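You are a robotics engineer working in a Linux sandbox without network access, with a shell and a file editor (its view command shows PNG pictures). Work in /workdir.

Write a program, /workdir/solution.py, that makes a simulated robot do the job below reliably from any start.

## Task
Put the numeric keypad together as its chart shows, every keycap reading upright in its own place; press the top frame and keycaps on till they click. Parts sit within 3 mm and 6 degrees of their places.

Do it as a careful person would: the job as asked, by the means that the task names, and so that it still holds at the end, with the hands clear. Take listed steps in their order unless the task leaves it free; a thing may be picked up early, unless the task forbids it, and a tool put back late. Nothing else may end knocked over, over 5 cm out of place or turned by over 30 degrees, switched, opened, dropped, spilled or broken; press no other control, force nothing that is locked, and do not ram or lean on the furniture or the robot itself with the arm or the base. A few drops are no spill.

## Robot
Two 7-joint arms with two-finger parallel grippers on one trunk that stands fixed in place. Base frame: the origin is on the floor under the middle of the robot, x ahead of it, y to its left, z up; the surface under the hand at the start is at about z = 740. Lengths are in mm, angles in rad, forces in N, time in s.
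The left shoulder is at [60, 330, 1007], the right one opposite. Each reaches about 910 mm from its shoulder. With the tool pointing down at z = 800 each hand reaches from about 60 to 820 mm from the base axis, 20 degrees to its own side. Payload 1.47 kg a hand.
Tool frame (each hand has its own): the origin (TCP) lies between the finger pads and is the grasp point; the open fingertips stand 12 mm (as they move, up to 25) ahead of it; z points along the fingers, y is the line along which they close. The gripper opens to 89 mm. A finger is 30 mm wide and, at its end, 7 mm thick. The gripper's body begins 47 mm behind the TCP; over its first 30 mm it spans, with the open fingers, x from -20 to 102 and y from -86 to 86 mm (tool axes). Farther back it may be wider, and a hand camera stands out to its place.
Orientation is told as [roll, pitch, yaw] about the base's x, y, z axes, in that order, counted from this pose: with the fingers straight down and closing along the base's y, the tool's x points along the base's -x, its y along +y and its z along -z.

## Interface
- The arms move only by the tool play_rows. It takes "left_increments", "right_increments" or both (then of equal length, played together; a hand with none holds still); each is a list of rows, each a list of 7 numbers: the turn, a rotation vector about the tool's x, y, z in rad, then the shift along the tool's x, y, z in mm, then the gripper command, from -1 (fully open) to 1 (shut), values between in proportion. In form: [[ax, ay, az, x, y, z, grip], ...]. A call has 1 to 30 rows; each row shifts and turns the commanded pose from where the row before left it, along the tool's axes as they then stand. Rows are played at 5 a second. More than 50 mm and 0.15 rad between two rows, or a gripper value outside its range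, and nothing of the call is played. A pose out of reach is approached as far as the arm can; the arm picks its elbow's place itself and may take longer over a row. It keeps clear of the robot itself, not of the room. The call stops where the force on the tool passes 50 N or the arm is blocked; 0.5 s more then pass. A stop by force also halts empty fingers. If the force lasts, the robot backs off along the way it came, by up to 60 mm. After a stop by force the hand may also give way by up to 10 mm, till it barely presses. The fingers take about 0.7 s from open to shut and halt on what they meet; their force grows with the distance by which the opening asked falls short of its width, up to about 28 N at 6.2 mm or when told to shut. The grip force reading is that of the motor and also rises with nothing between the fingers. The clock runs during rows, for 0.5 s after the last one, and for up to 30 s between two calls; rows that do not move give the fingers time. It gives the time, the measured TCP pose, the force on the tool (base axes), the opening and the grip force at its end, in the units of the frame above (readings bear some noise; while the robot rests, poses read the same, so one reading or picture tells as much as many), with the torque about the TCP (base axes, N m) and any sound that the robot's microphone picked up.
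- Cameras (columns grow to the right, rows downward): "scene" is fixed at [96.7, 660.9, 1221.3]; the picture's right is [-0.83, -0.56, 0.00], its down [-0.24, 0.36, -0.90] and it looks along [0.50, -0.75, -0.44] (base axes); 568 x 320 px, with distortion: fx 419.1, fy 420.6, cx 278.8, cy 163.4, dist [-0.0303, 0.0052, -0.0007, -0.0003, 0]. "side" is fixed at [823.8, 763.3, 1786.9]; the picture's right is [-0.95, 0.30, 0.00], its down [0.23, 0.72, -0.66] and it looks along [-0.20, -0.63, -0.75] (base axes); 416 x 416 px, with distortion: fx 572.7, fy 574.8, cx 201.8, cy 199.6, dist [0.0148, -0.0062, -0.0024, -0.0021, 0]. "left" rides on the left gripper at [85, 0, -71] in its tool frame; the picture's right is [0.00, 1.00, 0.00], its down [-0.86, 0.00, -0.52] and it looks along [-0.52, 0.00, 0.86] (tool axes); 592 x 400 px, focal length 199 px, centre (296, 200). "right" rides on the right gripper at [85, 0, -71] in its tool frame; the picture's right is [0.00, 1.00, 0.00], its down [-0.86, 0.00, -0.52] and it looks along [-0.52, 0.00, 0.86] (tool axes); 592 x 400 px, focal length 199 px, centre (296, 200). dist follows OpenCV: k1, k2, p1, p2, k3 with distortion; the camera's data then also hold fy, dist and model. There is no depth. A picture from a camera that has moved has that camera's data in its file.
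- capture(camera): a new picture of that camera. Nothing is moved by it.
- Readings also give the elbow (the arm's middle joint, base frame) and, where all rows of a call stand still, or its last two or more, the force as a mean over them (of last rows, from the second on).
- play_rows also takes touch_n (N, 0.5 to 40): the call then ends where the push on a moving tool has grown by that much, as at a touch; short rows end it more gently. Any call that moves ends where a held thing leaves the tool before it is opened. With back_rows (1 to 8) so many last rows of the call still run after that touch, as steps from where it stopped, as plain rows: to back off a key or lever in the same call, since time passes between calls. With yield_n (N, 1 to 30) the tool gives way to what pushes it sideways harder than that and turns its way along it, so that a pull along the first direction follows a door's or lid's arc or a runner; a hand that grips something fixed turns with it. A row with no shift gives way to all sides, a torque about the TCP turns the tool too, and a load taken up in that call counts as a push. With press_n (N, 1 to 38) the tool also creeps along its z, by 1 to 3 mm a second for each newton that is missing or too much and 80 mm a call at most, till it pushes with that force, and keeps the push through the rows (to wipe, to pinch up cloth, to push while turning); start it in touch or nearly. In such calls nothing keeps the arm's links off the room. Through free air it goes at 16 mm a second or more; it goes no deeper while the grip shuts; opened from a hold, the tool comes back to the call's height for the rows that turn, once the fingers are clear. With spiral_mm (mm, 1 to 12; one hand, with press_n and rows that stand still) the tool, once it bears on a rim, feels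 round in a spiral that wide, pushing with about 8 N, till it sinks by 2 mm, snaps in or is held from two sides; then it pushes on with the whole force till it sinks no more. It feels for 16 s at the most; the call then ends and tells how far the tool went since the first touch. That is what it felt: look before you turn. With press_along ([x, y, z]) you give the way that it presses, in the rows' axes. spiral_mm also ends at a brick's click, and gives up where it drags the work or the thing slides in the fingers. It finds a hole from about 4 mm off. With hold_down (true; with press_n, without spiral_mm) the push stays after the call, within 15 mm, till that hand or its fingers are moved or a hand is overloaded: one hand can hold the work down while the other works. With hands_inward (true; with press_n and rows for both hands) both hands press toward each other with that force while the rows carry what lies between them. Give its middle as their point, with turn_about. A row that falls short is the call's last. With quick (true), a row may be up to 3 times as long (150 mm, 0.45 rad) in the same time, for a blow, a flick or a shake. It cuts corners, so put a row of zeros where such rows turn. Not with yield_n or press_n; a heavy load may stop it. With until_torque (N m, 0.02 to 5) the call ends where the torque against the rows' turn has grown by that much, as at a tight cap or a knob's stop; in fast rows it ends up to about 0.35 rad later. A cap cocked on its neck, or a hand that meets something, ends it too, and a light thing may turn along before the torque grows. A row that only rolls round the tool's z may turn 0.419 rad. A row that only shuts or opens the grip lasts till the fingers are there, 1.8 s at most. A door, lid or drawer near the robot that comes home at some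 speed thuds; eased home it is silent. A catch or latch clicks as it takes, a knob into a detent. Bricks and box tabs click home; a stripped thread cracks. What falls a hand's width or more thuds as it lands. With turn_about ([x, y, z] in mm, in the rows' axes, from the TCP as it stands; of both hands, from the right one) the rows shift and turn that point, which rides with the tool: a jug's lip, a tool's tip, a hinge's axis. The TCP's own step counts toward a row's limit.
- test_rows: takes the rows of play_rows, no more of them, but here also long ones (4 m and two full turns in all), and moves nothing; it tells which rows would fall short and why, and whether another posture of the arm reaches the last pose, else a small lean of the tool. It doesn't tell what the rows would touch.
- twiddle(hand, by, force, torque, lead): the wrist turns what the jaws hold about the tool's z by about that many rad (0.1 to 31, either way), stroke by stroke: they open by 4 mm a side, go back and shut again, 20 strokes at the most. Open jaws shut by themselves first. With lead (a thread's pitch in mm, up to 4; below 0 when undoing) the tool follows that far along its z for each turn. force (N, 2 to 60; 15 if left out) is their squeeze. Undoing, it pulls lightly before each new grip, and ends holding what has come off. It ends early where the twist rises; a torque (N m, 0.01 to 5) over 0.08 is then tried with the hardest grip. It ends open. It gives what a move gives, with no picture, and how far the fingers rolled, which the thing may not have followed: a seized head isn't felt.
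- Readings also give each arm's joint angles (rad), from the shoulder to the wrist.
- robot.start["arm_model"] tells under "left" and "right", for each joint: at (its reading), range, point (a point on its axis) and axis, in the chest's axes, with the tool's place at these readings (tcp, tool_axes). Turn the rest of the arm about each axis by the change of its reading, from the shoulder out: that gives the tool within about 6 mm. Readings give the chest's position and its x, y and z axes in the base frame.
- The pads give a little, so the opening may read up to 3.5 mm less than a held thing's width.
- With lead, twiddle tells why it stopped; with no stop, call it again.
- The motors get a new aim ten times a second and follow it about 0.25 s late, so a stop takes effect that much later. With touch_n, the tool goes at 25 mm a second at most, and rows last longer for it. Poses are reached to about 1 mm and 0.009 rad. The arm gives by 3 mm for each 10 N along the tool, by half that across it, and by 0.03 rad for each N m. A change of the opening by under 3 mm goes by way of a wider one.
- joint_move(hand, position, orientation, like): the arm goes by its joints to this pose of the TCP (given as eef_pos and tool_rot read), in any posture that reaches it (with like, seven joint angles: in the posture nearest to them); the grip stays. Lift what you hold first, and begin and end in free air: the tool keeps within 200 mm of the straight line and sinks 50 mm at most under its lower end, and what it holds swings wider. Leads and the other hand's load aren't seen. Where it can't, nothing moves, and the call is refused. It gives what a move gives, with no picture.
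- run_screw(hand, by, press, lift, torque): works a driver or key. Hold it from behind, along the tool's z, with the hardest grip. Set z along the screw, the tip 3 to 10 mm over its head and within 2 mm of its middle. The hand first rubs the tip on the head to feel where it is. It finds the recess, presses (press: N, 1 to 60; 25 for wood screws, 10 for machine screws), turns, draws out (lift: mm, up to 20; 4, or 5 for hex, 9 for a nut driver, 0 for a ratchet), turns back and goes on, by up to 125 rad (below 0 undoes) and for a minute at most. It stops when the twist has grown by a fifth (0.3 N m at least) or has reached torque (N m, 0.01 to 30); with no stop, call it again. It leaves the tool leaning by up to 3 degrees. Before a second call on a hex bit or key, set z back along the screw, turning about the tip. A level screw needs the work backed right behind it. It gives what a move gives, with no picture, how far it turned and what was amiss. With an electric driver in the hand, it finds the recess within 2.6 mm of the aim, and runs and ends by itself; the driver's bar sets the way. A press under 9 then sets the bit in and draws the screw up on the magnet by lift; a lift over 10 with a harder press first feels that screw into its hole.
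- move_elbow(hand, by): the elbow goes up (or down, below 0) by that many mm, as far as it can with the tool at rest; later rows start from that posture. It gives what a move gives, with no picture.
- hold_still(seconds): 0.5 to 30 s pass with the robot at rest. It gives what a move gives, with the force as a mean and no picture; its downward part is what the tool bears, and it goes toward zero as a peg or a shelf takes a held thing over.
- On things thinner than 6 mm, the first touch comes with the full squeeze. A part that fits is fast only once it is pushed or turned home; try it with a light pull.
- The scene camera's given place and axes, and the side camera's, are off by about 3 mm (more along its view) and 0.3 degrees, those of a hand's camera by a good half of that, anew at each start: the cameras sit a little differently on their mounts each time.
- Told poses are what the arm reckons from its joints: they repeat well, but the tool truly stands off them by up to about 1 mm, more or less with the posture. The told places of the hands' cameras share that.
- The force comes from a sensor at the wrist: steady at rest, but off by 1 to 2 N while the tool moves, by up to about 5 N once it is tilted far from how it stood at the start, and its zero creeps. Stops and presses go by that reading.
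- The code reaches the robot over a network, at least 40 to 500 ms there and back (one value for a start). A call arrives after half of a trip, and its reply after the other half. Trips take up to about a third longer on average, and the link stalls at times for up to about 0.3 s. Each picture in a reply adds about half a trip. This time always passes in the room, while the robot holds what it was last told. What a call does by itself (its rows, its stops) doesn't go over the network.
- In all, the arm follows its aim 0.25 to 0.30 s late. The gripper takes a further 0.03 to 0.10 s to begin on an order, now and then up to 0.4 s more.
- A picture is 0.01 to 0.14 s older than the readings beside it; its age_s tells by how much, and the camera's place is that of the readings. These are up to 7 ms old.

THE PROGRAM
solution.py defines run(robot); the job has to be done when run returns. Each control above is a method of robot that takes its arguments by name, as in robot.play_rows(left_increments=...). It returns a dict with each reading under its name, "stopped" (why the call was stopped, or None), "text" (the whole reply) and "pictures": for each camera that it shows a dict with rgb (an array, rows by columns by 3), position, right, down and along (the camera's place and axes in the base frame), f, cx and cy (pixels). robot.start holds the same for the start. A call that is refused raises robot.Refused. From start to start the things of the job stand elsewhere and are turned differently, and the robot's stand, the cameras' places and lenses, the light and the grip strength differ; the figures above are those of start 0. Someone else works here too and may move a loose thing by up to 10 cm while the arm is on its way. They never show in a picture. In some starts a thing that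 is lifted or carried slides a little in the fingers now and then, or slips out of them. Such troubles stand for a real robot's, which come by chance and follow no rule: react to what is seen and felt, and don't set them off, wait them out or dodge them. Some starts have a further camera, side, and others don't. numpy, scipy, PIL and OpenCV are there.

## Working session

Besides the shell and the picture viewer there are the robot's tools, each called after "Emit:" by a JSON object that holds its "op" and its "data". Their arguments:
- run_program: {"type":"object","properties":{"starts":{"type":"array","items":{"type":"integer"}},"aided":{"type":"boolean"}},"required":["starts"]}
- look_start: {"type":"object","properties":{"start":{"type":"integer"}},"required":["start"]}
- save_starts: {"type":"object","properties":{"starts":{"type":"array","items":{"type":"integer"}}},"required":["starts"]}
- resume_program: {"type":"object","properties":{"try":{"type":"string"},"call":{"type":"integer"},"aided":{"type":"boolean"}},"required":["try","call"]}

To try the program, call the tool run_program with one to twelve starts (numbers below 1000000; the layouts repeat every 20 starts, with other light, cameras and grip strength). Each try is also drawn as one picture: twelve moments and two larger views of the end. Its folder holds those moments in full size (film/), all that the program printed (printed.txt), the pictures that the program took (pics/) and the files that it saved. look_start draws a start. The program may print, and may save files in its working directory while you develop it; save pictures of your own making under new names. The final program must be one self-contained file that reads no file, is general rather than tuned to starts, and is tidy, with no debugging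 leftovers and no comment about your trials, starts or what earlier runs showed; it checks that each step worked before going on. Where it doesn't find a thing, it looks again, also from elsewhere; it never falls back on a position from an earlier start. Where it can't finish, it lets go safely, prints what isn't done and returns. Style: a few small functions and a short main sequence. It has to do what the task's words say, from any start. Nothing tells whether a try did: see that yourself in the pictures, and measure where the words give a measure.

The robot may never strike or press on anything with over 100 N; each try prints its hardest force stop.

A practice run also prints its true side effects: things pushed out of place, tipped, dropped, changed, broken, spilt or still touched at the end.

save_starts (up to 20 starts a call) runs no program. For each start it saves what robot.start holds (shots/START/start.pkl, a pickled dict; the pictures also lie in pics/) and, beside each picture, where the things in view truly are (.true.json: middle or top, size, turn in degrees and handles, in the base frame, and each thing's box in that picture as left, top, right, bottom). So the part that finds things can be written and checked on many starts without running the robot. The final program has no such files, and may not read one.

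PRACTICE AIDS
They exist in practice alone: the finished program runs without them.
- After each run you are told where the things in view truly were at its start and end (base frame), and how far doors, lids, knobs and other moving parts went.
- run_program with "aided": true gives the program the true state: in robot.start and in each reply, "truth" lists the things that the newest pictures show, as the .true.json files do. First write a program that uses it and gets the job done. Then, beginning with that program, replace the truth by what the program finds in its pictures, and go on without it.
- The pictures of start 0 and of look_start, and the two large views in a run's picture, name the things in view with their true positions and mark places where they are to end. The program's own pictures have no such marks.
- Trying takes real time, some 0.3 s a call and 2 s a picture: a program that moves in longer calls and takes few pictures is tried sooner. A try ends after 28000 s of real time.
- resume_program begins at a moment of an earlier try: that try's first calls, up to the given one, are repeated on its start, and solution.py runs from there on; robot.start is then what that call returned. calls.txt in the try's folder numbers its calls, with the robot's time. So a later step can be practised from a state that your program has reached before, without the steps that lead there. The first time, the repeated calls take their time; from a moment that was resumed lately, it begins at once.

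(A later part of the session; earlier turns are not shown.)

View /tmp/sheet236.png

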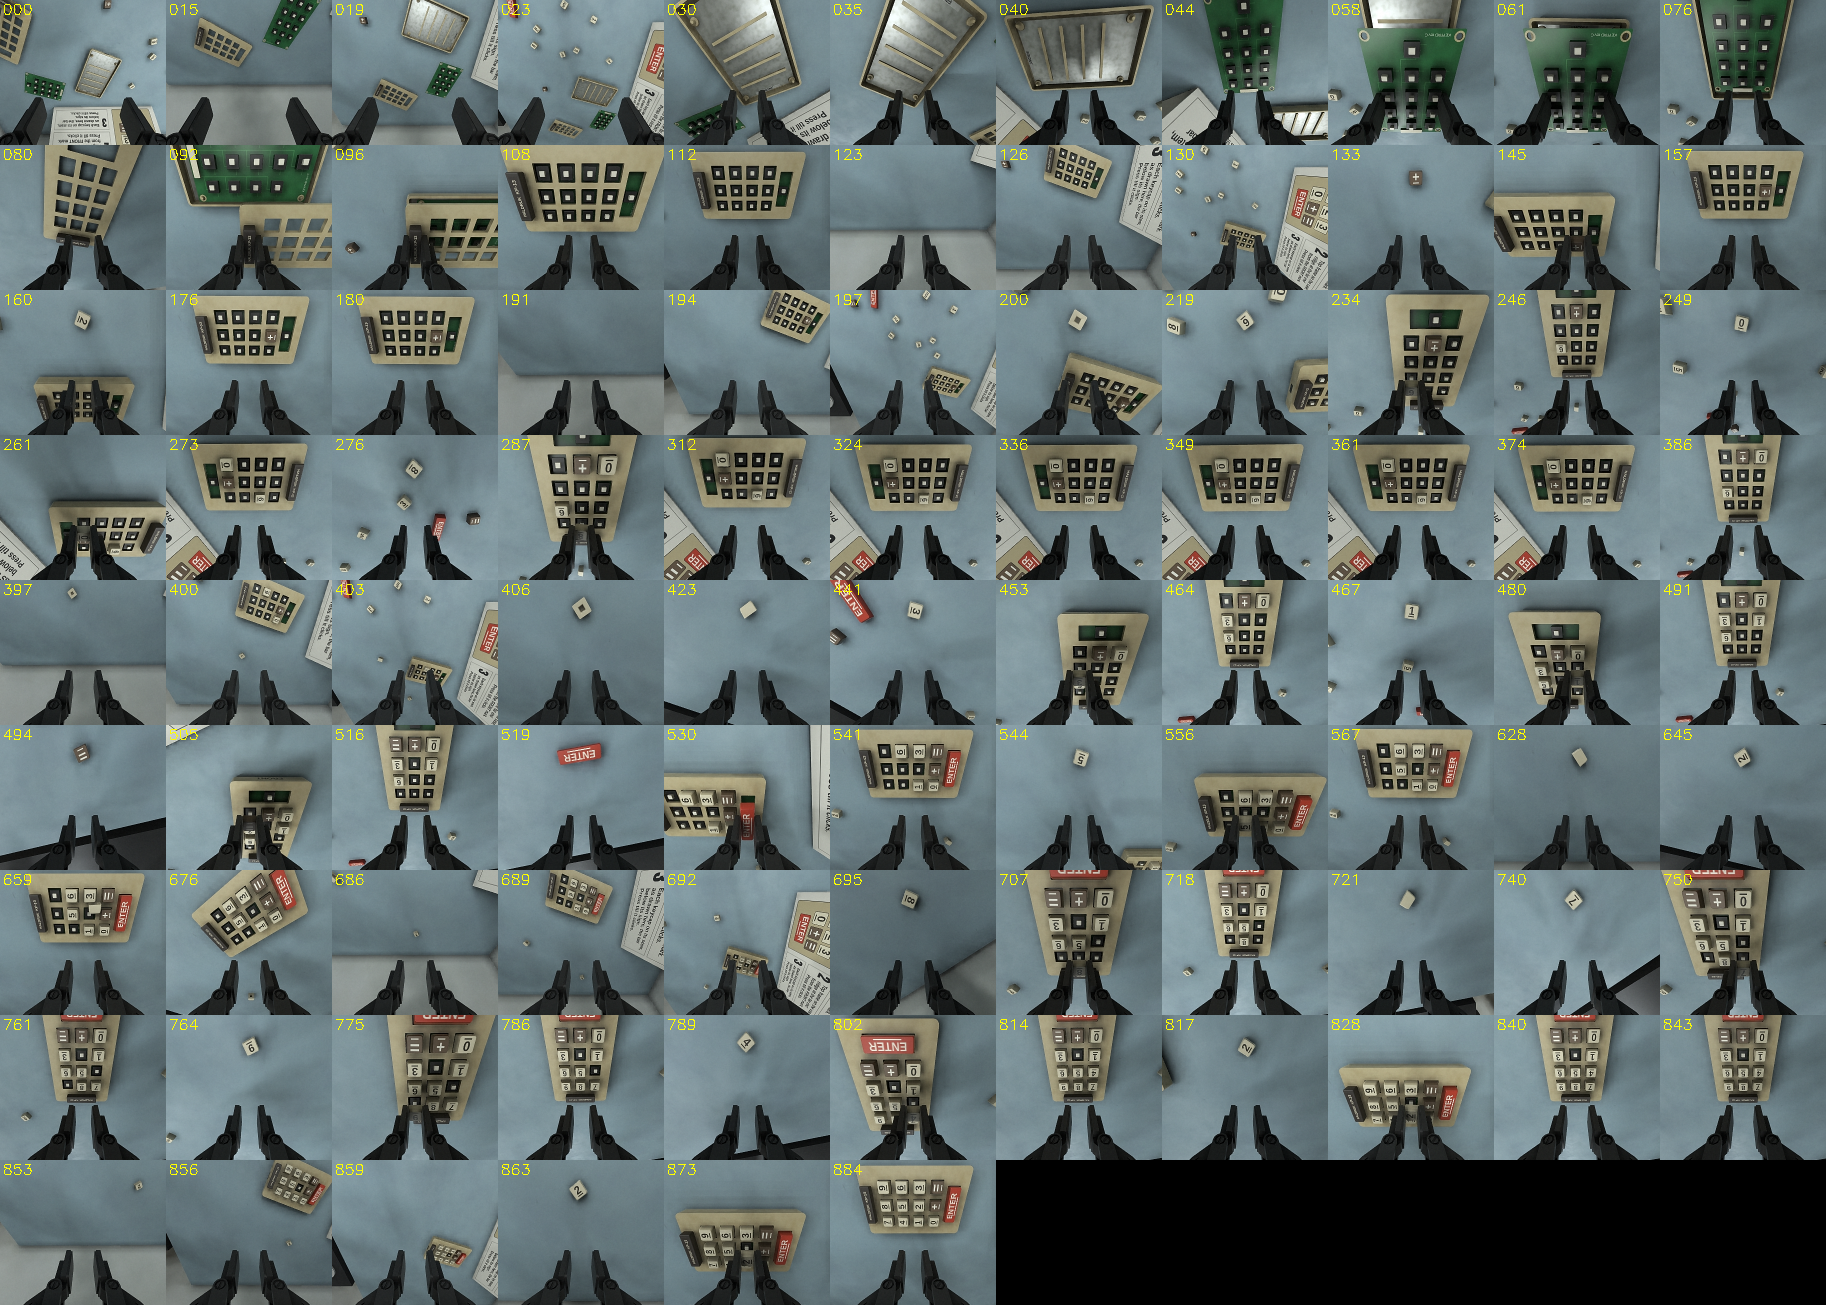

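```bash
cd /workdir; sed -n 1,420p solution.py
```

```text
"""Assemble the numeric keypad: the switch board, then the top frame, then the keycaps.

The hand cameras map the table and measure each part, and the right hand fits it. A part that
this hand cannot take straight to its place is first set down on a free spot by the nearer hand.
A pose is [x, y, z, yaw, pitch, roll]. A part's pose is that of the middle of its foot, with its
y axis pointing from the FRONT end to the ridge end.
"""
from collections import namedtuple
from contextlib import suppress
from copy import deepcopy
from functools import cache
from itertools import product

import cv2
import numpy as np
from scipy import ndimage
from scipy.optimize import least_squares
from scipy.spatial.transform import Rotation

TABLE = 740.0
CARRY = 40.0        # height of a carried part's foot over the table
PATIENCE = 12       # so many rounds without progress end the job
CHART_SLOPE = 0.55  # the chart leans back by so many mm for each mm of height
DOWN = np.diag([-1.0, 1.0, -1.0])
UP = np.array([0.0, 0.0, 1.0, 0.0, 0.0, 0.0])
QUARTER = np.array([0.0, 0.0, 0.0, np.pi / 2, 0.0, 0.0])
ORIGIN = np.zeros(6)
NOTHING = np.zeros((0, 3))
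SHOULDER = {"left": np.array([60.0, 330.0, 1007.0]), "right": np.array([60.0, -330.0, 1007.0])}

# ---------------------------------------------------------------- the parts

CHART = ["789", "456", "123", "0+=", ["ENTER"]]
SLOTS = {sign: (26.0 * column - 13.0 * (len(row) - 1), 44.0 - 26.0 * line)
         for line, row in enumerate(CHART) for column, sign in enumerate(row)}

# The print on each keycap, as strokes: thickness, then x, y, x, y, ... in mm.
BAR = [1.1, -3.0, -4.85, 3.0, -4.85]
STROKES = {
    "0": [BAR, [1.3, 0, 5.1, 1.5, 4.5, 2.1, 2.7, 2.1, 0.1, 1.5, -1.7, 0, -2.3, -1.5, -1.7, -2.1, 0.1,
                -2.1, 2.7, -1.5, 4.5, 0, 5.1]],
    "1": [BAR, [1.3, -2.0, 3.9, 0.3, 5.2, 0.4, -2.2], [1.2, -2.0, -2.2, 2.5, -2.2]],
    "2": [BAR, [1.3, -2.1, 3.8, -1.4, 4.9, 0, 5.2, 1.5, 4.8, 2.1, 3.5, 1.5, 2, -1.5, -0.7, -2.2, -2.2, 2.3, -2.2]],
    "3": [BAR, [1.3, -2.1, 3.9, -1.3, 4.9, 0, 5.2, 1.5, 4.8, 2, 3.5, 1.4, 2.2, -0.4, 1.65, 1.5, 1.2,
                2.2, -0.3, 1.6, -1.8, 0, -2.2, -1.5, -1.9, -2.2, -0.9]],
    "4": [BAR, [1.3, 1.5, -2.2, 1.5, 5.2, 1.0, 5.2, -2.5, -0.4, 2.7, -0.4]],
    "5": [BAR, [1.3, 1.9, 5.1, -1.8, 5.1, -2.1, 1.9, 0, 2.2, 1.5, 1.8, 2.2, 0.1, 1.5, -1.8, 0, -2.2,
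                -1.5, -1.9, -2.3, -1]],
    "6": [BAR, [1.3, 2, 4.2, 1.2, 5, 0, 5.2, -1.5, 4.3, -2.1, 2, -2, -0.4, -1.3, -1.8, 0, -2.2,
                1.5, -1.8, 2.2, 0, 1.5, 1.7, 0, 2.1, -2, 1]],
    "7": [BAR, [1.3, -2.2, 5.2, 2.3, 5.2, 0.4, 2, -0.5, -0.3, -0.7, -2.2]],
    "8": [BAR, [1.3, 0, 1.65, 1.5, 2.2, 2, 3.5, 1.4, 4.8, 0, 5.2, -1.4, 4.8, -2, 3.5, -1.5, 2.2, 1.6, 1.1,
                2.2, -0.4, 1.5, -1.9, 0, -2.3, -1.5, -1.9, -2.2, -0.4, -1.6, 1.1, 0, 1.65]],
    "9": [BAR, [1.3, -2, -1.3, -1.2, -2.1, 0, -2.3, 1.5, -1.4, 2.1, 0.9, 2, 3.3, 1.3, 4.7, 0, 5.1,
                -1.5, 4.7, -2.2, 2.9, -1.5, 1.2, 0, 0.8, 2, 1.9]],
    "+": [[1.2, -3.1, -5.2, 3.1, -5.2], [1.9, -3.1, 1.8, 3.1, 1.8], [1.9, 0, -1.3, 0, 4.9]],
    "=": [[1.2, -3.1, -4.9, 3.1, -4.9], [2.0, -3.4, 0.4, 3.4, 0.4], [2.0, -3.4, 4.9, 3.4, 4.9]],
    "ENTER": [[1.5, -13.2, -4.9, 13.2, -4.9], [1.6, -10.2, -1.8, -10.2, 5, -5, -1.8, -5, 5],
              [1.6, -12.8, 5, -17.9, 5, -17.9, 1.7, -13.2, 1.7, -17.9, 1.7, -17.9, -1.7, -12.6, -1.7],
              [1.6, 9.9, 4.9, 4.9, 4.9, 4.9, 1.6, 9.6, 1.6, 4.9, 1.6, 4.9, -1.8, 10.2, -1.8],
              [1.6, -2.5, 4.9, 2.8, 4.9, 0.2, 4.9, 0.2, -1.8],
              [1.6, 12.6, -1.9, 12.6, 4.8, 17, 4.7, 18.2, 3, 17, 1.3, 13, 1.2, 16, 1.2, 18.3, -2]],
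}

# quarters: quarter turns of the hand from the part's yaw; width: what then lies between the jaws
# shift, deeper: how far beside and under the holding point the fingers take it; lean: the hand's pitch
Grip = namedtuple("Grip", "quarters width shift deeper lean", defaults=[0, 0, 0])

# faces: level rectangles (x, y, z, width, length, lighter than their surroundings), outermost first
# mix: the weights of red, green and blue that show their edges
# tints: how much warmer and greener than the table the outermost face and the other ones are
# grips: the grips that leave room to fit it; hold: where the fingertips go
# seat: the part's place in the case; clicks: whether it has to be pressed home
Part = namedtuple("Part", "name size faces mix tints grips hold seat clicks",
                  defaults=[None] * 5 + [(0, 0, 0), False])
RIM = Part("case rim", (104, 164, 18), ((0, 0, 18, 104, 164, True), (0, 0, 18, 98.2, 158.4, False)), (1, 0, -0.8))
CASE = RIM._replace(name="case", tints=((0.4, 0), (0.25, 0)),
                    faces=RIM.faces + tuple((0, y, 12.2, 76, 3.9, True) for y in (31, 5, -21, -47)))
BOARD = Part("switch board", (92, 144, 13),
             ((0, 0, 2, 91.9, 143.9, False), *((x, y + 4, 13, 5.6, 5.6, True) for x, y in SLOTS.values())),
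             (1, 0, -0.2), ((0.05, 0.3), (0.25, 0)), (Grip(1, 66), Grip(3, 66)), (0, 9, 3.3), (0, -4, 12))
FILLED_CASE = RIM._replace(name="case with the board", tints=((0.4, 0), (0.1, 0.3)),
                           faces=RIM.faces + tuple((x, y, 25, 5.6, 5.6, True) for x, y in SLOTS.values()))
WINDOWS = {sign: (x, y, 8.3, 55.5 if sign == "ENTER" else 19, 19, False) for sign, (x, y) in SLOTS.items()}
RIDGE = (0, 71, 20, 55.6, 13.6, False)
FRAME = Part("top frame", (104, 164, 20), ((0, 0, 8.3, 104, 164, True), *WINDOWS.values()), (1, 0, -0.2),
             ((0.48, 0), (0.15, 0)), (Grip(0, 14), Grip(2, 14)), (0, 71, 10.5), (0, 0, 15), True)
KEYCAPS = {sign: Part(sign, (length, 18, 12), hold=(0, 0, 6.2), seat=(x, y - 0.3, 21), clicks=True,
                      grips=(Grip(1, length - 1), Grip(3, length - 1))
                      + (() if sign in CHART[0] else (Grip(0, 17), Grip(2, 17))))  # the ridge is in a finger's way
           for sign, (x, y) in SLOTS.items() for length in [54 if sign == "ENTER" else 18]}


class Setback(Exception):
    """A step did not work; the caller looks again and repeats it."""


# ---------------------------------------------------------------- geometry

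def wrap(angle):
    return (angle + np.pi) % (2 * np.pi) - np.pi


def level(x, y, z=TABLE, yaw=0.0):
    return np.array([x, y, z, yaw, 0.0, 0.0])


def rotation(pose):
    return Rotation.from_euler("ZYX", pose[3:])


def placed(pose, points):
    """Points given in a pose's own axes, in the base frame."""
    return np.asarray(points, float) @ rotation(pose).as_matrix().T + pose[:3]


def carried(pose, start, end):
    """Where `pose` ends up if it rides along with a thing that goes from `start` to `end`."""
    turn = rotation(end) * rotation(start).inv()
    return np.r_[end[:3] + turn.apply(pose[:3] - start[:3]), (turn * rotation(pose)).as_euler("ZYX")]


def lattice(xs, ys, z):
    return np.stack(np.meshgrid(xs, ys, [z], indexing="ij"), -1)[:, :, 0]


def corners(size):
    return np.array(list(product((-0.5, 0.5), (-0.5, 0.5), (0, 1)))) * size


def covered(points, pose, size, margin):
    """Which of the points, seen from above, lie on a box or within a margin round it."""
    own = (points - pose[:3]) @ rotation(pose).as_matrix()
    return (abs(own[..., :2]) < np.array(size[:2]) / 2 + margin).all(-1)


def finger_length(opening):
    """How far the fingertips stand ahead of the TCP."""
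    return np.interp(opening, [18, 30, 45, 66, 76, 89], [24.9, 24.6, 23.5, 19.7, 16.9, 12.1])


def grasp_pose(part, pose, grip):
    """The tool pose that brings the lowest bit of the fingertips to the part's holding point."""
    tips = level(*part.hold, grip.quarters * np.pi / 2)
    tips = np.r_[placed(tips, [grip.shift, 0, -grip.deeper]), tips[3], grip.lean, 0]
    tool = np.r_[placed(tips, [-14 * np.sign(grip.lean), 0, finger_length(grip.width)]), tips[3:]]
    return carried(tool, ORIGIN, pose)


def rough_grips(part, leans=(0.3, 0.45, 0.6, 0.75, 0.9)):
    """All grips that will do for moving a part about; a keycap turns square in the jaws by itself."""
    if part.faces:
        return [grip._replace(lean=lean) for grip, lean in product(part.grips, (0, *leans))]
    stances = [(0, 0, 0), (-10, 0, 0), (10, 0, 0)] + [(9 - 8 * lean, 3.5, lean) for lean in leans]
    return [Grip(quarters, abs(np.sin(angle)) * part.size[0] + abs(np.cos(angle)) * part.size[1], *stance)
            for quarters, stance in product(np.arange(0, 4, 0.25), stances) for angle in [quarters * np.pi / 2]]


def crowding(tool, opening, obstacles):
    """How many of the points the open fingers would come down on, or have between them."""
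    tips = level(*placed(tool, [0, 0, -finger_length(opening)]), tool[3])
    return covered(obstacles, tips, (30, opening + 14), 1).sum()


def oblong(points):
    """The pose, width and length of the box round some points; its x axis points to their broader side."""
    middle, size, angle = cv2.minAreaRect(np.float32(points[:, :2]))
    pose = level(*middle, TABLE, np.radians(angle + 90 * (size[0] > size[1])))
    x, y, _ = ((points - points.mean(0)) @ rotation(pose).as_matrix()).T
    pose[3] += np.pi * (x @ y ** 2 < 0)
    return pose, *sorted(size)


# ---------------------------------------------------------------- seeing

def camera_axes(picture):
    return np.array([picture[axis] for axis in ("right", "down", "along")])


class View:
    """A picture from a hand camera, with what hides the table in it masked out."""

    def __init__(self, picture, mount, tool, opening):
        self.picture, self.tool, self.rgb = picture, tool, np.float32(picture["rgb"])
        self.remount(mount)
        self.clear = np.ones(self.rgb.shape[:2], np.float32)
        self.clear[335:] = 0
        for side, (low, high, thick) in product((-1, 1), [(-finger_length(opening), 32, 12), (18, 50, 70)]):
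            across = side * (opening / 2 + np.array([0, thick]))
            self.hide(placed(tool, list(product((-17, 17), across, (low, high)))))
        logs = np.log(cv2.GaussianBlur(self.rgb, (0, 0), 1.0) + 8)
        tints = logs @ np.float32([[1, -0.5], [0, 1], [-1, -0.5]])
        seen = tints[self.clear > 0]
        bluest = seen[seen[:, 0] < np.percentile(seen[:, 0], 10) + 0.05]
        self.tints = tints - np.median(bluest, axis=0)

    def remount(self, mount):
        """Correct the told camera place by a shift and a turn in the camera's own axes."""
        told = camera_axes(self.picture)
        self.axes = Rotation.from_rotvec(mount[3:]).as_matrix() @ told
        self.origin = self.picture["position"] + mount[:3] @ told

    def project(self, points):
        ahead = (points - self.origin) @ self.axes.T
        middle = np.array([self.picture["cx"], self.picture["cy"]]) - 0.5
        return ahead[..., :2] / np.maximum(ahead[..., 2:], 5) * self.picture["f"] + middle

    def hide(self, points):
        hull = cv2.convexHull(np.int32(self.project(points)))
        cv2.fillConvexPoly(self.clear, hull, 0)
        cv2.polylines(self.clear, [hull], True, 0, 5)

    def sample(self, image, points):
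        return cv2.remap(image, np.float32(self.project(points)), None, cv2.INTER_LINEAR)

    def grey(self, mix, blur):
        return cv2.GaussianBlur(self.rgb @ np.float32(mix), (0, 0), blur)

    def things_near(self, spot, height):
        """A 1 mm grid round a spot, and where on it something other than the table shows."""
        grid = lattice(np.arange(-50, 51), np.arange(-50, 51), height) + spot[:3]
        return grid, (self.sample(self.tints, grid).max(2) > 0.14) & (self.sample(self.clear, grid) > 0.99)


@cache
def edge_points(faces):
    """Points along the edges of the faces, and their normals, which point to the darker side."""
    rows = []
    for (x, y, z, *size, light), axis, side in product(faces, (0, 1), (-1, 1)):
        half = size[1 - axis] / 2 - np.clip(size[1 - axis] / 6, 1.8, 6)
        out, along = np.eye(3)[axis] * side, np.eye(3)[1 - axis]
        rows += [[np.array([x, y, z]) + out * size[axis] / 2 + along * step, out if light else -out]
                 for step in np.linspace(-half, half, int(half / 2) + 2)]
    return np.moveaxis(rows, 1, 0)


def fit_edges(view, part, guess, slack, reaches=(5, 3, 2, 2)):
    """Move a pose till the part's edges lie on the picture's; also give the share that then do."""
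    points, normals = edge_points(part.faces)
    grey, pose = view.grey(part.mix, 0.7), guess
    for reach in reaches:
        at = view.project(placed(pose, points))
        along = view.project(placed(pose, points + 0.1 * np.cross(normals, UP[:3]))) - at
        across = along[:, ::-1] * [1, -1] / (np.linalg.norm(along, axis=1, keepdims=True) + 1e-9)
        steps = np.arange(-reach - 0.6, reach + 0.61, 0.2)
        lines = np.float32(at[:, None] + across[:, None] * steps[:, None])
        shades = cv2.remap(grey, lines, None, cv2.INTER_CUBIC)
        drops = shades[:, :-6] - shades[:, 6:]
        seen = cv2.remap(view.clear, lines, None, cv2.INTER_NEAREST).all(1)
        found, edge = seen & (drops.max(1) > 2.5), at + across * steps[drops.argmax(1) + 3, None]

        def misses(trial):
            return ((view.project(placed(trial, points)) - edge) * across).sum(1)

        def errors(trial):
            miss = misses(trial)[found] * 5 / reach
            return np.r_[np.sign(miss) * np.sqrt(np.log1p(miss ** 2)), (trial - guess) / slack]
        pose = least_squares(errors, pose, x_scale=slack, max_nfev=10).x
    hits = found & (abs(misses(pose)) < 1)
    return pose, min(hits[way].sum() / max(seen[way].sum(), 8) for way in (normals[:, 0] != 0, normals[:, 1] != 0))


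def locate_part(view, part, guesses):
    """Search round some rough poses of the case, board or frame, and fit the best ones."""
    points, normals = edge_points(part.faces)
    grey, starts = view.grey(part.mix, 1.2), []
    shifts = lattice(np.arange(-14, 15, 2), np.arange(-14, 15, 2), 0).reshape(-1, 1, 3)
    for guess in guesses:
        trials = []
        for turn in np.arange(-0.12, 0.13, 0.03):
            pose = guess + [0, 0, 0, turn, 0, 0]
            light, dark = (placed(pose, points + side * normals) + shifts for side in (-1.2, 1.2))
            seen = view.sample(view.clear, light) * view.sample(view.clear, dark)
            votes = (np.tanh((view.sample(grey, light) - view.sample(grey, dark)) / 10) * seen).sum(1)
            trials.append((pose + np.r_[shifts[votes.argmax(), 0], 0, 0, 0], votes.max()))
        starts.append(best(trials))
    starts.sort(key=lambda start: -start[-1])
    return best([fit_edges(view, part, pose, (5, 5, 5, 0.1, 0.1, 0.1), (7, 5, 3, 2, 2)) for pose, _ in starts[:5]])


def either_way(pose):
    return [pose, pose + 2 * QUARTER]


def propped(pose):
    """The ways in which a board or frame may lie at a place if it has fallen on something."""
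    slopes = [(0, 0)] + [(tilt * np.cos(way), tilt * np.sin(way))
                         for tilt, way in product((0.13, 0.27), np.arange(8) * np.pi / 4)]
    return [np.r_[pose[:2], TABLE + height, turned[3], slope]
            for turned, height, slope in product(either_way(pose), (10, 21), slopes)]


def best(scored):
    return max(scored, key=lambda entry: entry[-1])


@cache
def printed(sign):
    """Points on a keycap's top, half a mm apart, and how light its print makes them."""
    half = 22 if sign == "ENTER" else 6
    points = lattice(np.arange(-half, half + 0.1, 0.5), np.arange(-6.5, 6.6, 0.5), 12)
    canvas = np.zeros((200, 600), np.float32)
    for thickness, *path in STROKES[sign]:
        line = np.rint(np.reshape(path, (-1, 2)) * 10 + [300, 100]).astype(np.int32)
        cv2.polylines(canvas, [line], False, -1 if sign.isdigit() else 1, round(thickness * 9))
    canvas = cv2.GaussianBlur(canvas, (0, 0), 4)
    return points, cv2.remap(canvas, np.float32(points[..., :2] * 10 + [300, 100]), None, cv2.INTER_LINEAR)


def fit_print(view, sign, guess):
    """Shift and turn a keycap's pose till its print matches the picture; also give the correlation."""
    points, shades = printed(sign)
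    grey = np.float64(view.grey((0.2, 0.6, 0.2), 0.6))
    slopes = np.linalg.qr(points.reshape(-1, 3))[0]

    def pattern(values):
        values = values.ravel() - slopes @ (values.ravel() @ slopes)
        return values / (np.linalg.norm(values) + 1e-6)

    def moved(by):
        return guess + [by[0], by[1], 0, by[2] / 10, 0, 0]

    def errors(by):
        pixels = view.project(placed(moved(by), points.reshape(-1, 3)))
        return pattern(ndimage.map_coordinates(grey, pixels.T[::-1], order=1)) - pattern(shades)
    result = least_squares(errors, np.zeros(3), max_nfev=15)
    return moved(result.x), 1 - result.cost


def read_keycap(view, spot, within=20):
    """The sign, pose and correlation of the print that shows best near a spot."""
    area = lattice(*(np.arange(-half - within, half + within + 0.1, 0.5) for half in (22, 6.5)), 12)
    grey, trials = view.grey((0.2, 0.6, 0.2), 0.6), []
    grain = np.float32(np.indices(area.shape[:2]).sum(0) % 2)  # an even patch would match any print
    for yaw in np.radians(np.arange(0, 360, 6)):
        pose = level(*spot[:3], yaw)
        patch = view.sample(grey, placed(pose, area)) + 2 * grain
        for sign in STROKES:
            field = patch if sign == "ENTER" else patch[32:-32]
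            _, score, _, (column, row) = cv2.minMaxLoc(cv2.matchTemplate(field, printed(sign)[1], cv2.TM_CCOEFF_NORMED))
            trials.append((sign, level(*placed(pose, [row / 2 - within, column / 2 - within, 0]), yaw), score))
    trials.sort(key=lambda trial: -trial[-1])
    return best([(sign, *fit_print(view, sign, pose)) for sign, pose, _ in trials[:12]])


def legible(sign, score):
    """Whether a print counts as read. The long one matches less closely, but hardly by chance."""
    return score > (0.7 if sign == "ENTER" else 0.84)


def patches(grid, mask, least):
    """The points of each connected patch in a mask that is at least so many cells across."""
    labels, count = ndimage.label(ndimage.grey_opening(mask, least, mode="constant"))
    return [grid[labels == label] for label in range(1, count + 1)]


def changes(before, after):
    """The patches in which the keypad differs between two sights, each a view and the case's pose."""
    grid = lattice(np.arange(-62, 63), np.arange(-92, 93), 31)
    shades, clear = [], []
    for view, case in (before, after):
        shades.append(np.log(view.sample(cv2.GaussianBlur(view.rgb, (0, 0), 1.0), placed(case, grid)) + 20))
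        clear.append(view.sample(view.clear, placed(case, grid)) > 0.99)
    change = shades[1] - shades[0]
    changed = (abs(change - np.median(change, (0, 1))).max(2) > 0.17) & clear[0] & clear[1]
    found = patches(grid, ndimage.grey_closing(ndimage.grey_opening(changed, 2), 5), 8)
    return [placed(after[1], patch) for patch in found if (2 * abs(patch.mean(0)[:2]) < CASE.size[:2]).all()]


def solve_mount(views, poses, height):
    """How the camera sits on the hand, from a part as seen from several sides, and the misfit in mm."""
    box = corners(CASE.size)
    sights = [(placed(pose, box) - view.origin) @ view.axes.T for view, pose in zip(views, poses)]

    def errors(unknown):
        case = placed(level(*unknown[6:8], TABLE + height, unknown[8]), box)
        for view in views:
            view.remount(unknown[:6])
        gaps = [sight @ view.axes + view.origin - case for view, sight in zip(views, sights)]
        return np.r_[unknown[:6] / [5, 5, 8, 0.006, 0.006, 0.006], np.ravel(gaps)]
    result = least_squares(errors, np.r_[np.zeros(6), poses[0][[0, 1, 3]]], x_scale="jac")
    return result.x[:6], level(*result.x[6:8], TABLE, result.x[8]), result.fun[6:].std()


class TableMap:
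    """The table from above in cells of 2 mm: what lies on it, and where the chart and walls stand."""
    CELLS = lattice(np.arange(200, 940, 2.0), np.arange(-860, 440, 2.0), TABLE)

    def __init__(self, views):
        self.views, layers = views, []
        for view in views:
            rays = self.CELLS - view.origin
            seen = (view.sample(view.clear, self.CELLS) > 0.99) & (np.linalg.norm(rays, axis=2) < -2 * rays[..., 2])
            layers.append(np.where(seen[..., None], view.sample(view.tints, self.CELLS), 9))
        tints = np.min(layers, axis=0)
        self.busy, self.seen = tints.max(2) > 0.1, tints[..., 0] < 9
        self.tints = np.float32(np.where(self.seen[..., None], tints, 0))
        self.tall = ndimage.grey_opening(np.pad(self.busy, 100, "edge"), 100)[100:-100, 100:-100]
        self.gap = 2 * (ndimage.distance_transform_edt(~self.tall) - ndimage.distance_transform_edt(self.tall))

    def distances(self, point):
        return np.linalg.norm(self.CELLS[..., :2] - point[:2], axis=2)

    def clearance(self, points):
        """How far the nearest of these points is from the chart and the walls."""
        cells = (points - self.CELLS[0, 0]) / 2
        cells[:, 0] -= CHART_SLOPE * cells[:, 2]
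        return ndimage.map_coordinates(self.gap, cells.T[:2], order=1, mode="nearest").min()

    def colour_match(self, part, yaw):
        """For each cell, how well the colours round it agree with the part at this yaw."""
        own = placed(level(0, 0, 0, -yaw), lattice(np.arange(-104, 105, 2), np.arange(-104, 105, 2), 0))[..., :2]
        template = np.zeros(own.shape, np.float32)
        for index, (x, y, _, width, length, _) in enumerate(part.faces):
            template[(abs(own - [x, y]) < [width / 2, length / 2]).all(2)] = part.tints[index > 0]
        inside = np.float32((abs(own) < np.array(part.size[:2]) / 2 + 10).all(2))
        power = cv2.filter2D((self.tints ** 2).sum(2) + np.float32(self.tall) / 20, -1, inside) + 10
        match = sum(cv2.filter2D(self.tints[..., i], -1, template[..., i]) for i in (0, 1))
        return match / np.sqrt(power * (template ** 2).sum())
```

```bash
cd /workdir; sed -n 420,760p solution.py
```

```text
    def rough_pose(self, part, height=0):
        """Of the three places whose colours suit the part best, the pose where its edges show best."""
        yaws, fits = np.radians(np.arange(0, 360, 8)), []
        match = np.array([self.colour_match(part, yaw) for yaw in yaws])
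        for _ in range(3):
            turn, *cell = np.unravel_index(match.argmax(), match.shape)
            spot = self.CELLS[tuple(cell)]
            match[:, self.distances(spot) < 100] = 0
            nearest = sorted(self.views, key=lambda view: np.linalg.norm(view.origin - spot))[:2]
            fits += [locate_part(view, part, either_way(level(*spot, yaws[turn]) + height * UP)) for view in nearest]
        pose, _ = best(fits)
        return level(*pose[:2], TABLE + height, pose[3])

    def small_things(self):
        """The middles of all patches of about a keycap's size."""
        things = self.busy & self.seen
        small = patches(self.CELLS, things & ~ndimage.grey_opening(things, 17), 5)
        return [patch.mean(0) for patch in small if len(patch) < 500 and self.clearance(patch.mean(0)[None]) > 6]

    def claim_spot(self, radius, near, sides):
        """A roomy spot within easy reach of the given arms; it then counts as taken."""
        merit = np.minimum(2 * ndimage.distance_transform_edt(~self.busy), radius + 90) - self.distances(near) / 20
        for side in sides:
            merit[abs(self.distances(SHOULDER[side]) - 510) > 140] = -np.inf
        merit[(self.CELLS[..., 0] < 300 + radius) | (self.gap < 140)] = -np.inf
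        spot = self.CELLS.reshape(-1, 3)[merit.argmax()]
        self.busy |= self.distances(spot) < radius
        return spot


# ---------------------------------------------------------------- moving

class Arm:
    """One arm. `aim` is its commanded pose, with the yaw counted on along the wrist's range.

    `part` is what it has taken, `held` that part's pose in the hand and `load` its corners there.
    """

    def __init__(self, robot, side):
        self.robot, self.side, self.reply = robot, side, robot.start
        self.mount, self.camera_offsets = np.zeros(6), []
        self.grip, self.sounds = -1.0, ""
        self.part, self.held, self.load = None, None, []
        self.outward = 1 if side == "left" else -1
        self.aim = level(*self.read("eef_pos"))
        self.aim[3] = self.bearing(self.aim) + np.pi + self.outward * self.read("joint angles")[6]
        self.aim = self.pose()

    def read(self, name):
        return np.array(self.reply[f"{self.side}_{name}"])

    def pose(self):
        roll, pitch, yaw = self.read("tool_rot")
        return np.r_[self.read("eef_pos"), self.aim[3] + wrap(yaw - self.aim[3]), pitch, roll]

    def bearing(self, pose):
        x, y, _ = pose[:3] - SHOULDER[self.side]
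        return np.arctan2(y, x)

    def wound(self, pose):
        """The same pose, with its yaw in the one turn that the wrist has."""
        return np.r_[pose[:3], self.bearing(pose) + (pose[3] - self.bearing(pose)) % (2 * np.pi), pose[4:]]

    def outline(self, opening):
        """The outermost points of the fingers, knuckles, camera, body and load, in the axes of a tool pose."""
        half = opening / 2
        return [*product((-15, 15), (-half - 7, half + 7), [-20]), *product((-20, 20), (-half - 42, half + 42), [45]),
                *product([-103], (-22, 22), [50]), *product((-30, 30), (-50, 50), [75]), (64, 0, 90), *self.load]

    def strain(self, pose, table, opening=30):
        """0 for an easy pose, more near the limits of the arm or the room, infinite beyond them."""
        x, y, z = rotation(pose).inv().apply(SHOULDER[self.side] - pose[:3])
        stretch = np.hypot(np.hypot(x, y) - 76, z - 247)
        room, twist = table.clearance(placed(pose, self.outline(opening))), abs(wrap(pose[3] - self.bearing(pose)))
        margins = [(645 - stretch) / 15, (stretch - 170) / 50, (room - 3) / 22, (twist - 0.17) / 0.4]
        return np.inf if min(margins) < 0 else 10 * sum(max(0, 1 - margin) for margin in margins)

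    def play(self, rows, **options):
        self.reply = self.robot.play_rows(**{f"{self.side}_increments": rows}, **options)
        self.sounds += self.reply.get("heard") or ""
        return self.reply["stopped"]

    def stay(self, rows=1, **options):
        self.play([[0, 0, 0, 0, 0, 0, self.grip]] * rows, **options)

    def move(self, goal, step=40.0, **options):
        """Go straight to a pose; give the reason if the hand did not get there."""
        change = goal - self.aim
        count = int(max(np.linalg.norm(change[:3]) / step, np.linalg.norm(change[3:]) / 0.14)) + 1
        path, rows = np.linspace(self.aim, goal, count + 1), []
        for here, there in zip(path, path[1:]):
            back = rotation(here).inv()
            turn, shift = (back * rotation(there)).as_rotvec(), back.apply((there - here)[:3])
            rows.append(np.r_[DOWN @ turn, DOWN @ shift, self.grip].tolist())
        for first in range(0, count, 15):
            if step > 20:
                self.tuck_elbow()
            self.aim = path[min(first + 15, count)]
            stopped = self.play(rows[first:first + 15], **options)
            if stopped or (abs(self.pose() - self.aim) > [12, 12, 12, 0.06, 0.06, 0.06]).any():
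                self.aim = self.pose()
                return stopped or "the hand fell short of its aim"
        return None

    def tuck_elbow(self):
        """Raise the elbow if it has drifted to one side, where a wall or the other arm may be."""
        x, y, _ = self.read("elbow") - SHOULDER[self.side]
        if abs(y * np.cos(self.bearing(self.aim)) - x * np.sin(self.bearing(self.aim))) > 70:
            self.reply = self.robot.move_elbow(hand=self.side, by=150)

    def go(self, goal, step=40.0):
        trouble = self.move(goal, step)
        if trouble:
            raise Setback(trouble)

    def unflip(self):
        """Go back to the usual posture if the wrist or the shoulder has flipped over."""
        joints = self.read("joint angles")
        if abs(self.aim[4]) < 0.3 and (joints[5] < 0 or abs(joints[[0, 2]]).max() > 2):
            home = level(520, 270 * self.outward, 1020, np.pi)
            self.withdraw(home)
            self.move(np.r_[home[:3], self.aim[3:]])
            self.reply = self.robot.joint_move(hand=self.side, position=home[:3].tolist(),
                                               orientation=[0, 0, np.pi], like=[0, 0, 0, 2, 0, 1.2, 0])
            self.aim = home

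    def travel(self, goal, table):
        """Go to a pose, by way of the table's middle as far as the hand needs that to turn."""
        start, goal = self.aim, self.wound(goal)
        routes, outline = [], self.outline(self.read("opening"))
        for pull in (0, 0.2, 0.4, 0.6, 0.8):
            detour = [np.r_[end[:2] + pull * ([480, 200 * self.outward] - end[:2]), end[2:]] for end in (start, goal)]
            stops = [start, *detour, goal] if pull else [start, goal]
            poses = np.vstack([np.linspace(here, there, 20) for here, there in zip(stops, stops[1:])])
            gap = min(table.clearance(placed(pose, outline)) for pose in poses)
            routes.append((stops[1:], min(gap, 20) - 5 * pull))
        for stop in best(routes)[0]:
            self.go(stop)

    def lower(self, goal, force):
        """Go down to a pose, slowly at the end, or till a touch; give how far above the pose that was."""
        goal = np.r_[goal[:3], self.aim[3] + wrap(goal[3] - self.aim[3]), goal[4:]]
        for height, step in ((min(self.aim[2] - goal[2], 20), 4), (10, 4), (0, 1.2)):
            if self.move(goal + height * UP, step, touch_n=force):
                break
        return self.aim[2] - goal[2]

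    def press(self, force):
        """Push straight down, giving way sideways. A stop by touch ends the push without dragging the keypad."""
        self.stay(10, press_n=force, yield_n=2)
        self.aim = self.pose()
        self.move(self.aim - 4 * UP, 0.6, touch_n=2)

    def rise(self):
        """Lift the fingertips, and what they hold, clear of all that lies on the table."""
        self.move(np.r_[self.aim[:2], max(self.aim[2] + 5, TABLE + CARRY + 34), self.aim[3:]], 12)

    def jaws(self, opening):
        self.grip = float(np.clip(1 - 2 * opening / 89, -1, 1))
        self.stay()
        return self.read("opening")

    def holds(self):
        return self.part is not None and self.read("opening") > 8

    def take(self, part, pose):
        """Shut the jaws on a part, which centres it between them."""
        self.part, self.held = part, carried(pose, self.aim, ORIGIN)
        self.held[1] -= placed(self.held, part.hold)[1]
        self.load = placed(self.held, corners((*part.size[:2], 9)))
        self.jaws(0)
        if not self.holds():
            raise Setback(f"the fingers missed {part.name}")

    def part_pose(self):
        return carried(self.held, ORIGIN, self.aim)

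    def tool_for(self, pose):
        """The tool's pose that brings the held part to a pose."""
        return carried(ORIGIN, self.held, pose)

    def let_go(self, by):
        self.jaws(self.read("opening") + by)
        self.part, self.load = None, []
        self.rise()

    def withdraw(self, towards):
        self.move(np.r_[self.aim[:2] + 0.3 * (towards - self.aim)[:2], max(self.aim[2], 920), self.aim[3:]])

    def park(self):
        rest = self.wound(level(540, 390 * self.outward, 1000, self.outward * np.pi / 2))
        if np.linalg.norm(rest - self.aim) > 10:
            self.withdraw(rest)
            self.move(rest)

    def look(self):
        """Take a picture at rest. Its camera's place is steadier than the tool's reading, so it corrects `aim`."""
        self.stay()
        picture = self.robot.capture(camera=self.side)["pictures"][self.side]
        self.camera_offsets.append(camera_axes(picture) @ (self.read("eef_pos") - picture["position"]))
        offset = np.median(self.camera_offsets, 0) @ camera_axes(picture)
        self.aim = np.r_[picture["position"] + offset, self.pose()[3:]]
        return View(picture, self.mount, self.aim, self.read("opening"))


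# ---------------------------------------------------------------- the job

class Job:
    def __init__(self, robot):
        self.left, self.right = Arm(robot, "left"), Arm(robot, "right")
        self.setbacks = (Setback, robot.Refused)
        self.table, self.case, self.done, self.surveys, self.visits = None, None, [], 0, []
        self.untouched = None   # the cells of the map with things that no hand has been at
        self.last_sight = None  # the keypad as it looked when nothing lay on it
        self.clearings = 0      # how often it has been compared with that sight

    def use(self, arm):
        (self.left if arm is self.right else self.right).park()
        arm.unflip()
        return arm

    def seat(self, part):
        return level(*placed(self.case, part.seat), self.case[3])

    def fitted_keycaps(self):
        return [part for part in self.done if part.name in KEYCAPS]

    def missing(self):
        return [part for part in (BOARD, FRAME, *KEYCAPS.values()) if part not in self.done]

    def undone(self):
        return [part.name for part in self.missing()] + ["a loose keycap"] * ("pop" in self.right.sounds)

    def uppermost(self):
        """What shows of the keypad so far."""
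        if FRAME not in self.done:
            return FILLED_CASE if BOARD in self.done else CASE
        windows = [WINDOWS[part.name] for part in self.missing()]
        return FRAME._replace(name="keypad", faces=(FRAME.faces[0], RIDGE, *windows))

    def without_keypad(self, view):
        view = deepcopy(view)
        view.hide(placed(self.case, corners((104, 164, 26))))
        return view

    def raised_points(self):
        """Points, 1 mm apart, on the frame's ridge and on the fitted keycaps."""
        boxes = [(*RIDGE[:2], *RIDGE[3:5])] + [(*part.seat[:2], *part.size[:2]) for part in self.fitted_keycaps()]
        grids = [lattice(x + np.arange(1, width) - width / 2, y + np.arange(1, length) - length / 2, 0)
                 for x, y, width, length in boxes]
        return placed(self.case, np.vstack([grid.reshape(-1, 3) for grid in grids]))

    # Looking

    def survey(self, keypad_view=None):
        """Map the table anew, each time from other places. With a view of the keypad, the map leaves that out."""
        x, left, right, views = (580, 640, 500)[self.surveys % 3], self.left, self.right, []
        self.surveys += 1
        for arm, y, lean in ((left, 230, 0), (right, -420, -0.3), (right, -300, 0), (right, -60, 0)):
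            self.use(arm).go(arm.wound(np.array([x, y, 1000, arm.outward * np.pi / 2, lean, 0])))
            views.append(arm.look())
        self.table = TableMap([self.without_keypad(view) for view in (*views, keypad_view)] if keypad_view else views)

    def look_at(self, arm, spot, ahead, yaw=None, higher=0):
        """Take a close picture with the spot so far behind the fingers, turned as near to `yaw` as is easy."""
        wish, options = arm.aim[3] if yaw is None else yaw, []
        for turn, lean, short in product(np.radians(np.arange(0, 360, 15)), [0] if arm.part else [0, 0.5], (0, 25, 50)):
            tool = np.r_[spot[:2], TABLE + CARRY + 35 + higher + 20 * lean, wish + turn, lean, 0]
            tool[:2] += (ahead - 70 * lean) * np.array([np.cos(tool[3]), np.sin(tool[3])])
            tool[:2] -= short * np.array([np.cos(arm.bearing(spot)), np.sin(arm.bearing(spot))])
            out_of_view = max(0, -98 - rotation(tool).inv().apply(spot[:3] - tool[:3])[0])
            cost = arm.strain(tool, self.table) + abs(arm.wound(tool)[3] - wish) + 16 * lean + short / 8
            options.append((tool, -cost - out_of_view))
        tool, merit = best(options)
        if merit == -np.inf:
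            raise Setback("no room to look at a part")
        if not arm.part and abs(arm.read("opening") - 27) > 8:
            arm.jaws(27)
        self.use(arm).travel(tool, self.table)
        view = arm.look()
        if arm.part:
            view.hide(placed(arm.aim, arm.load))
        return view

    def find_keypad(self):
        """Find the keypad on the map, then from close by: by its edges, or by a print once it is half full."""
        part = self.uppermost()
        guess = self.table.rough_pose(part, part.seat[2])
        if len(self.fitted_keycaps()) < 7:
            return self.calibrate(part, guess)
        view = self.look_at(self.right, guess, 50, higher=45)
        sign, pose, score = read_keycap(view, guess + 6 * UP, 45)
        if not legible(sign, score) or KEYCAPS[sign] not in self.done:
            raise Setback("the keypad is not where it seemed to be")
        self.case = carried(ORIGIN, level(*KEYCAPS[sign].seat), pose)
        self.measure_keypad(view)

    def calibrate(self, part, guess):
        """Measure the keypad from three sides, which also tells how the right camera sits on its mount."""
        views = [self.look_at(self.right, guess, 45, self.right.bearing(guess) + twist) for twist in (5.3, 3.14, 1.0)]
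        poses, scores = zip(*(locate_part(view, part, either_way(guess)) for view in views))
        mount, case, misfit = solve_mount(views, poses, part.seat[2])
        if min(scores) < 0.4 or misfit > 0.6:
            raise Setback(f"the views of the {part.name} disagree")
        self.right.mount, self.case = mount, case

    def keypad_by_prints(self, view):
        """The case's pose from the prints of the fitted keycaps, or None if too few of them show."""
        fits = [(part.seat, *fit_print(view, part.name, self.seat(part))) for part in self.fitted_keycaps()]
        pairs = np.array([(seat, pose[:3]) for seat, pose, score in fits if score > 0.88])
        if len(pairs) < 4:
            return None

        def errors(by):
            return np.r_[(placed(self.case + level(*by[:2], 0, by[2]), pairs[:, 0]) - pairs[:, 1]).ravel(), 60 * by[2]]
        x, y, turn = least_squares(errors, np.zeros(3)).x
        return self.case + level(x, y, 0, turn)

    def keypad_by_edges(self, view):
        """The case's pose from the edges of what is uppermost in it, or None if they do not show."""
        part, view = self.uppermost(), deepcopy(view)
        for keycap in self.fitted_keycaps():
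            view.hide(placed(self.seat(keycap), corners(keycap.size)))
        pose, _ = locate_part(view, part, [self.seat(part)])
        flat = level(*pose[:2], TABLE + part.seat[2], pose[3])
        pose, score = fit_edges(view, part, flat, (3, 3, 0.5, 0.03, 1e-3, 1e-3))
        return level(*pose[:2], TABLE, pose[3]) if score > 0.5 else None

    def keypad_in(self, view):
        case = self.keypad_by_prints(view)
        return self.keypad_by_edges(view) if case is None else case

    def measure_keypad(self, view):
        """Follow a small shift of the keypad in a close picture, or else in a second one from straight above it."""
        case = self.keypad_in(view)
        self.case = self.keypad_in(self.look_at(self.right, self.case, 90)) if case is None else case
        if self.case is None:
            raise Setback("the keypad is not where it was")

    def find_plate(self, part, guess):
```

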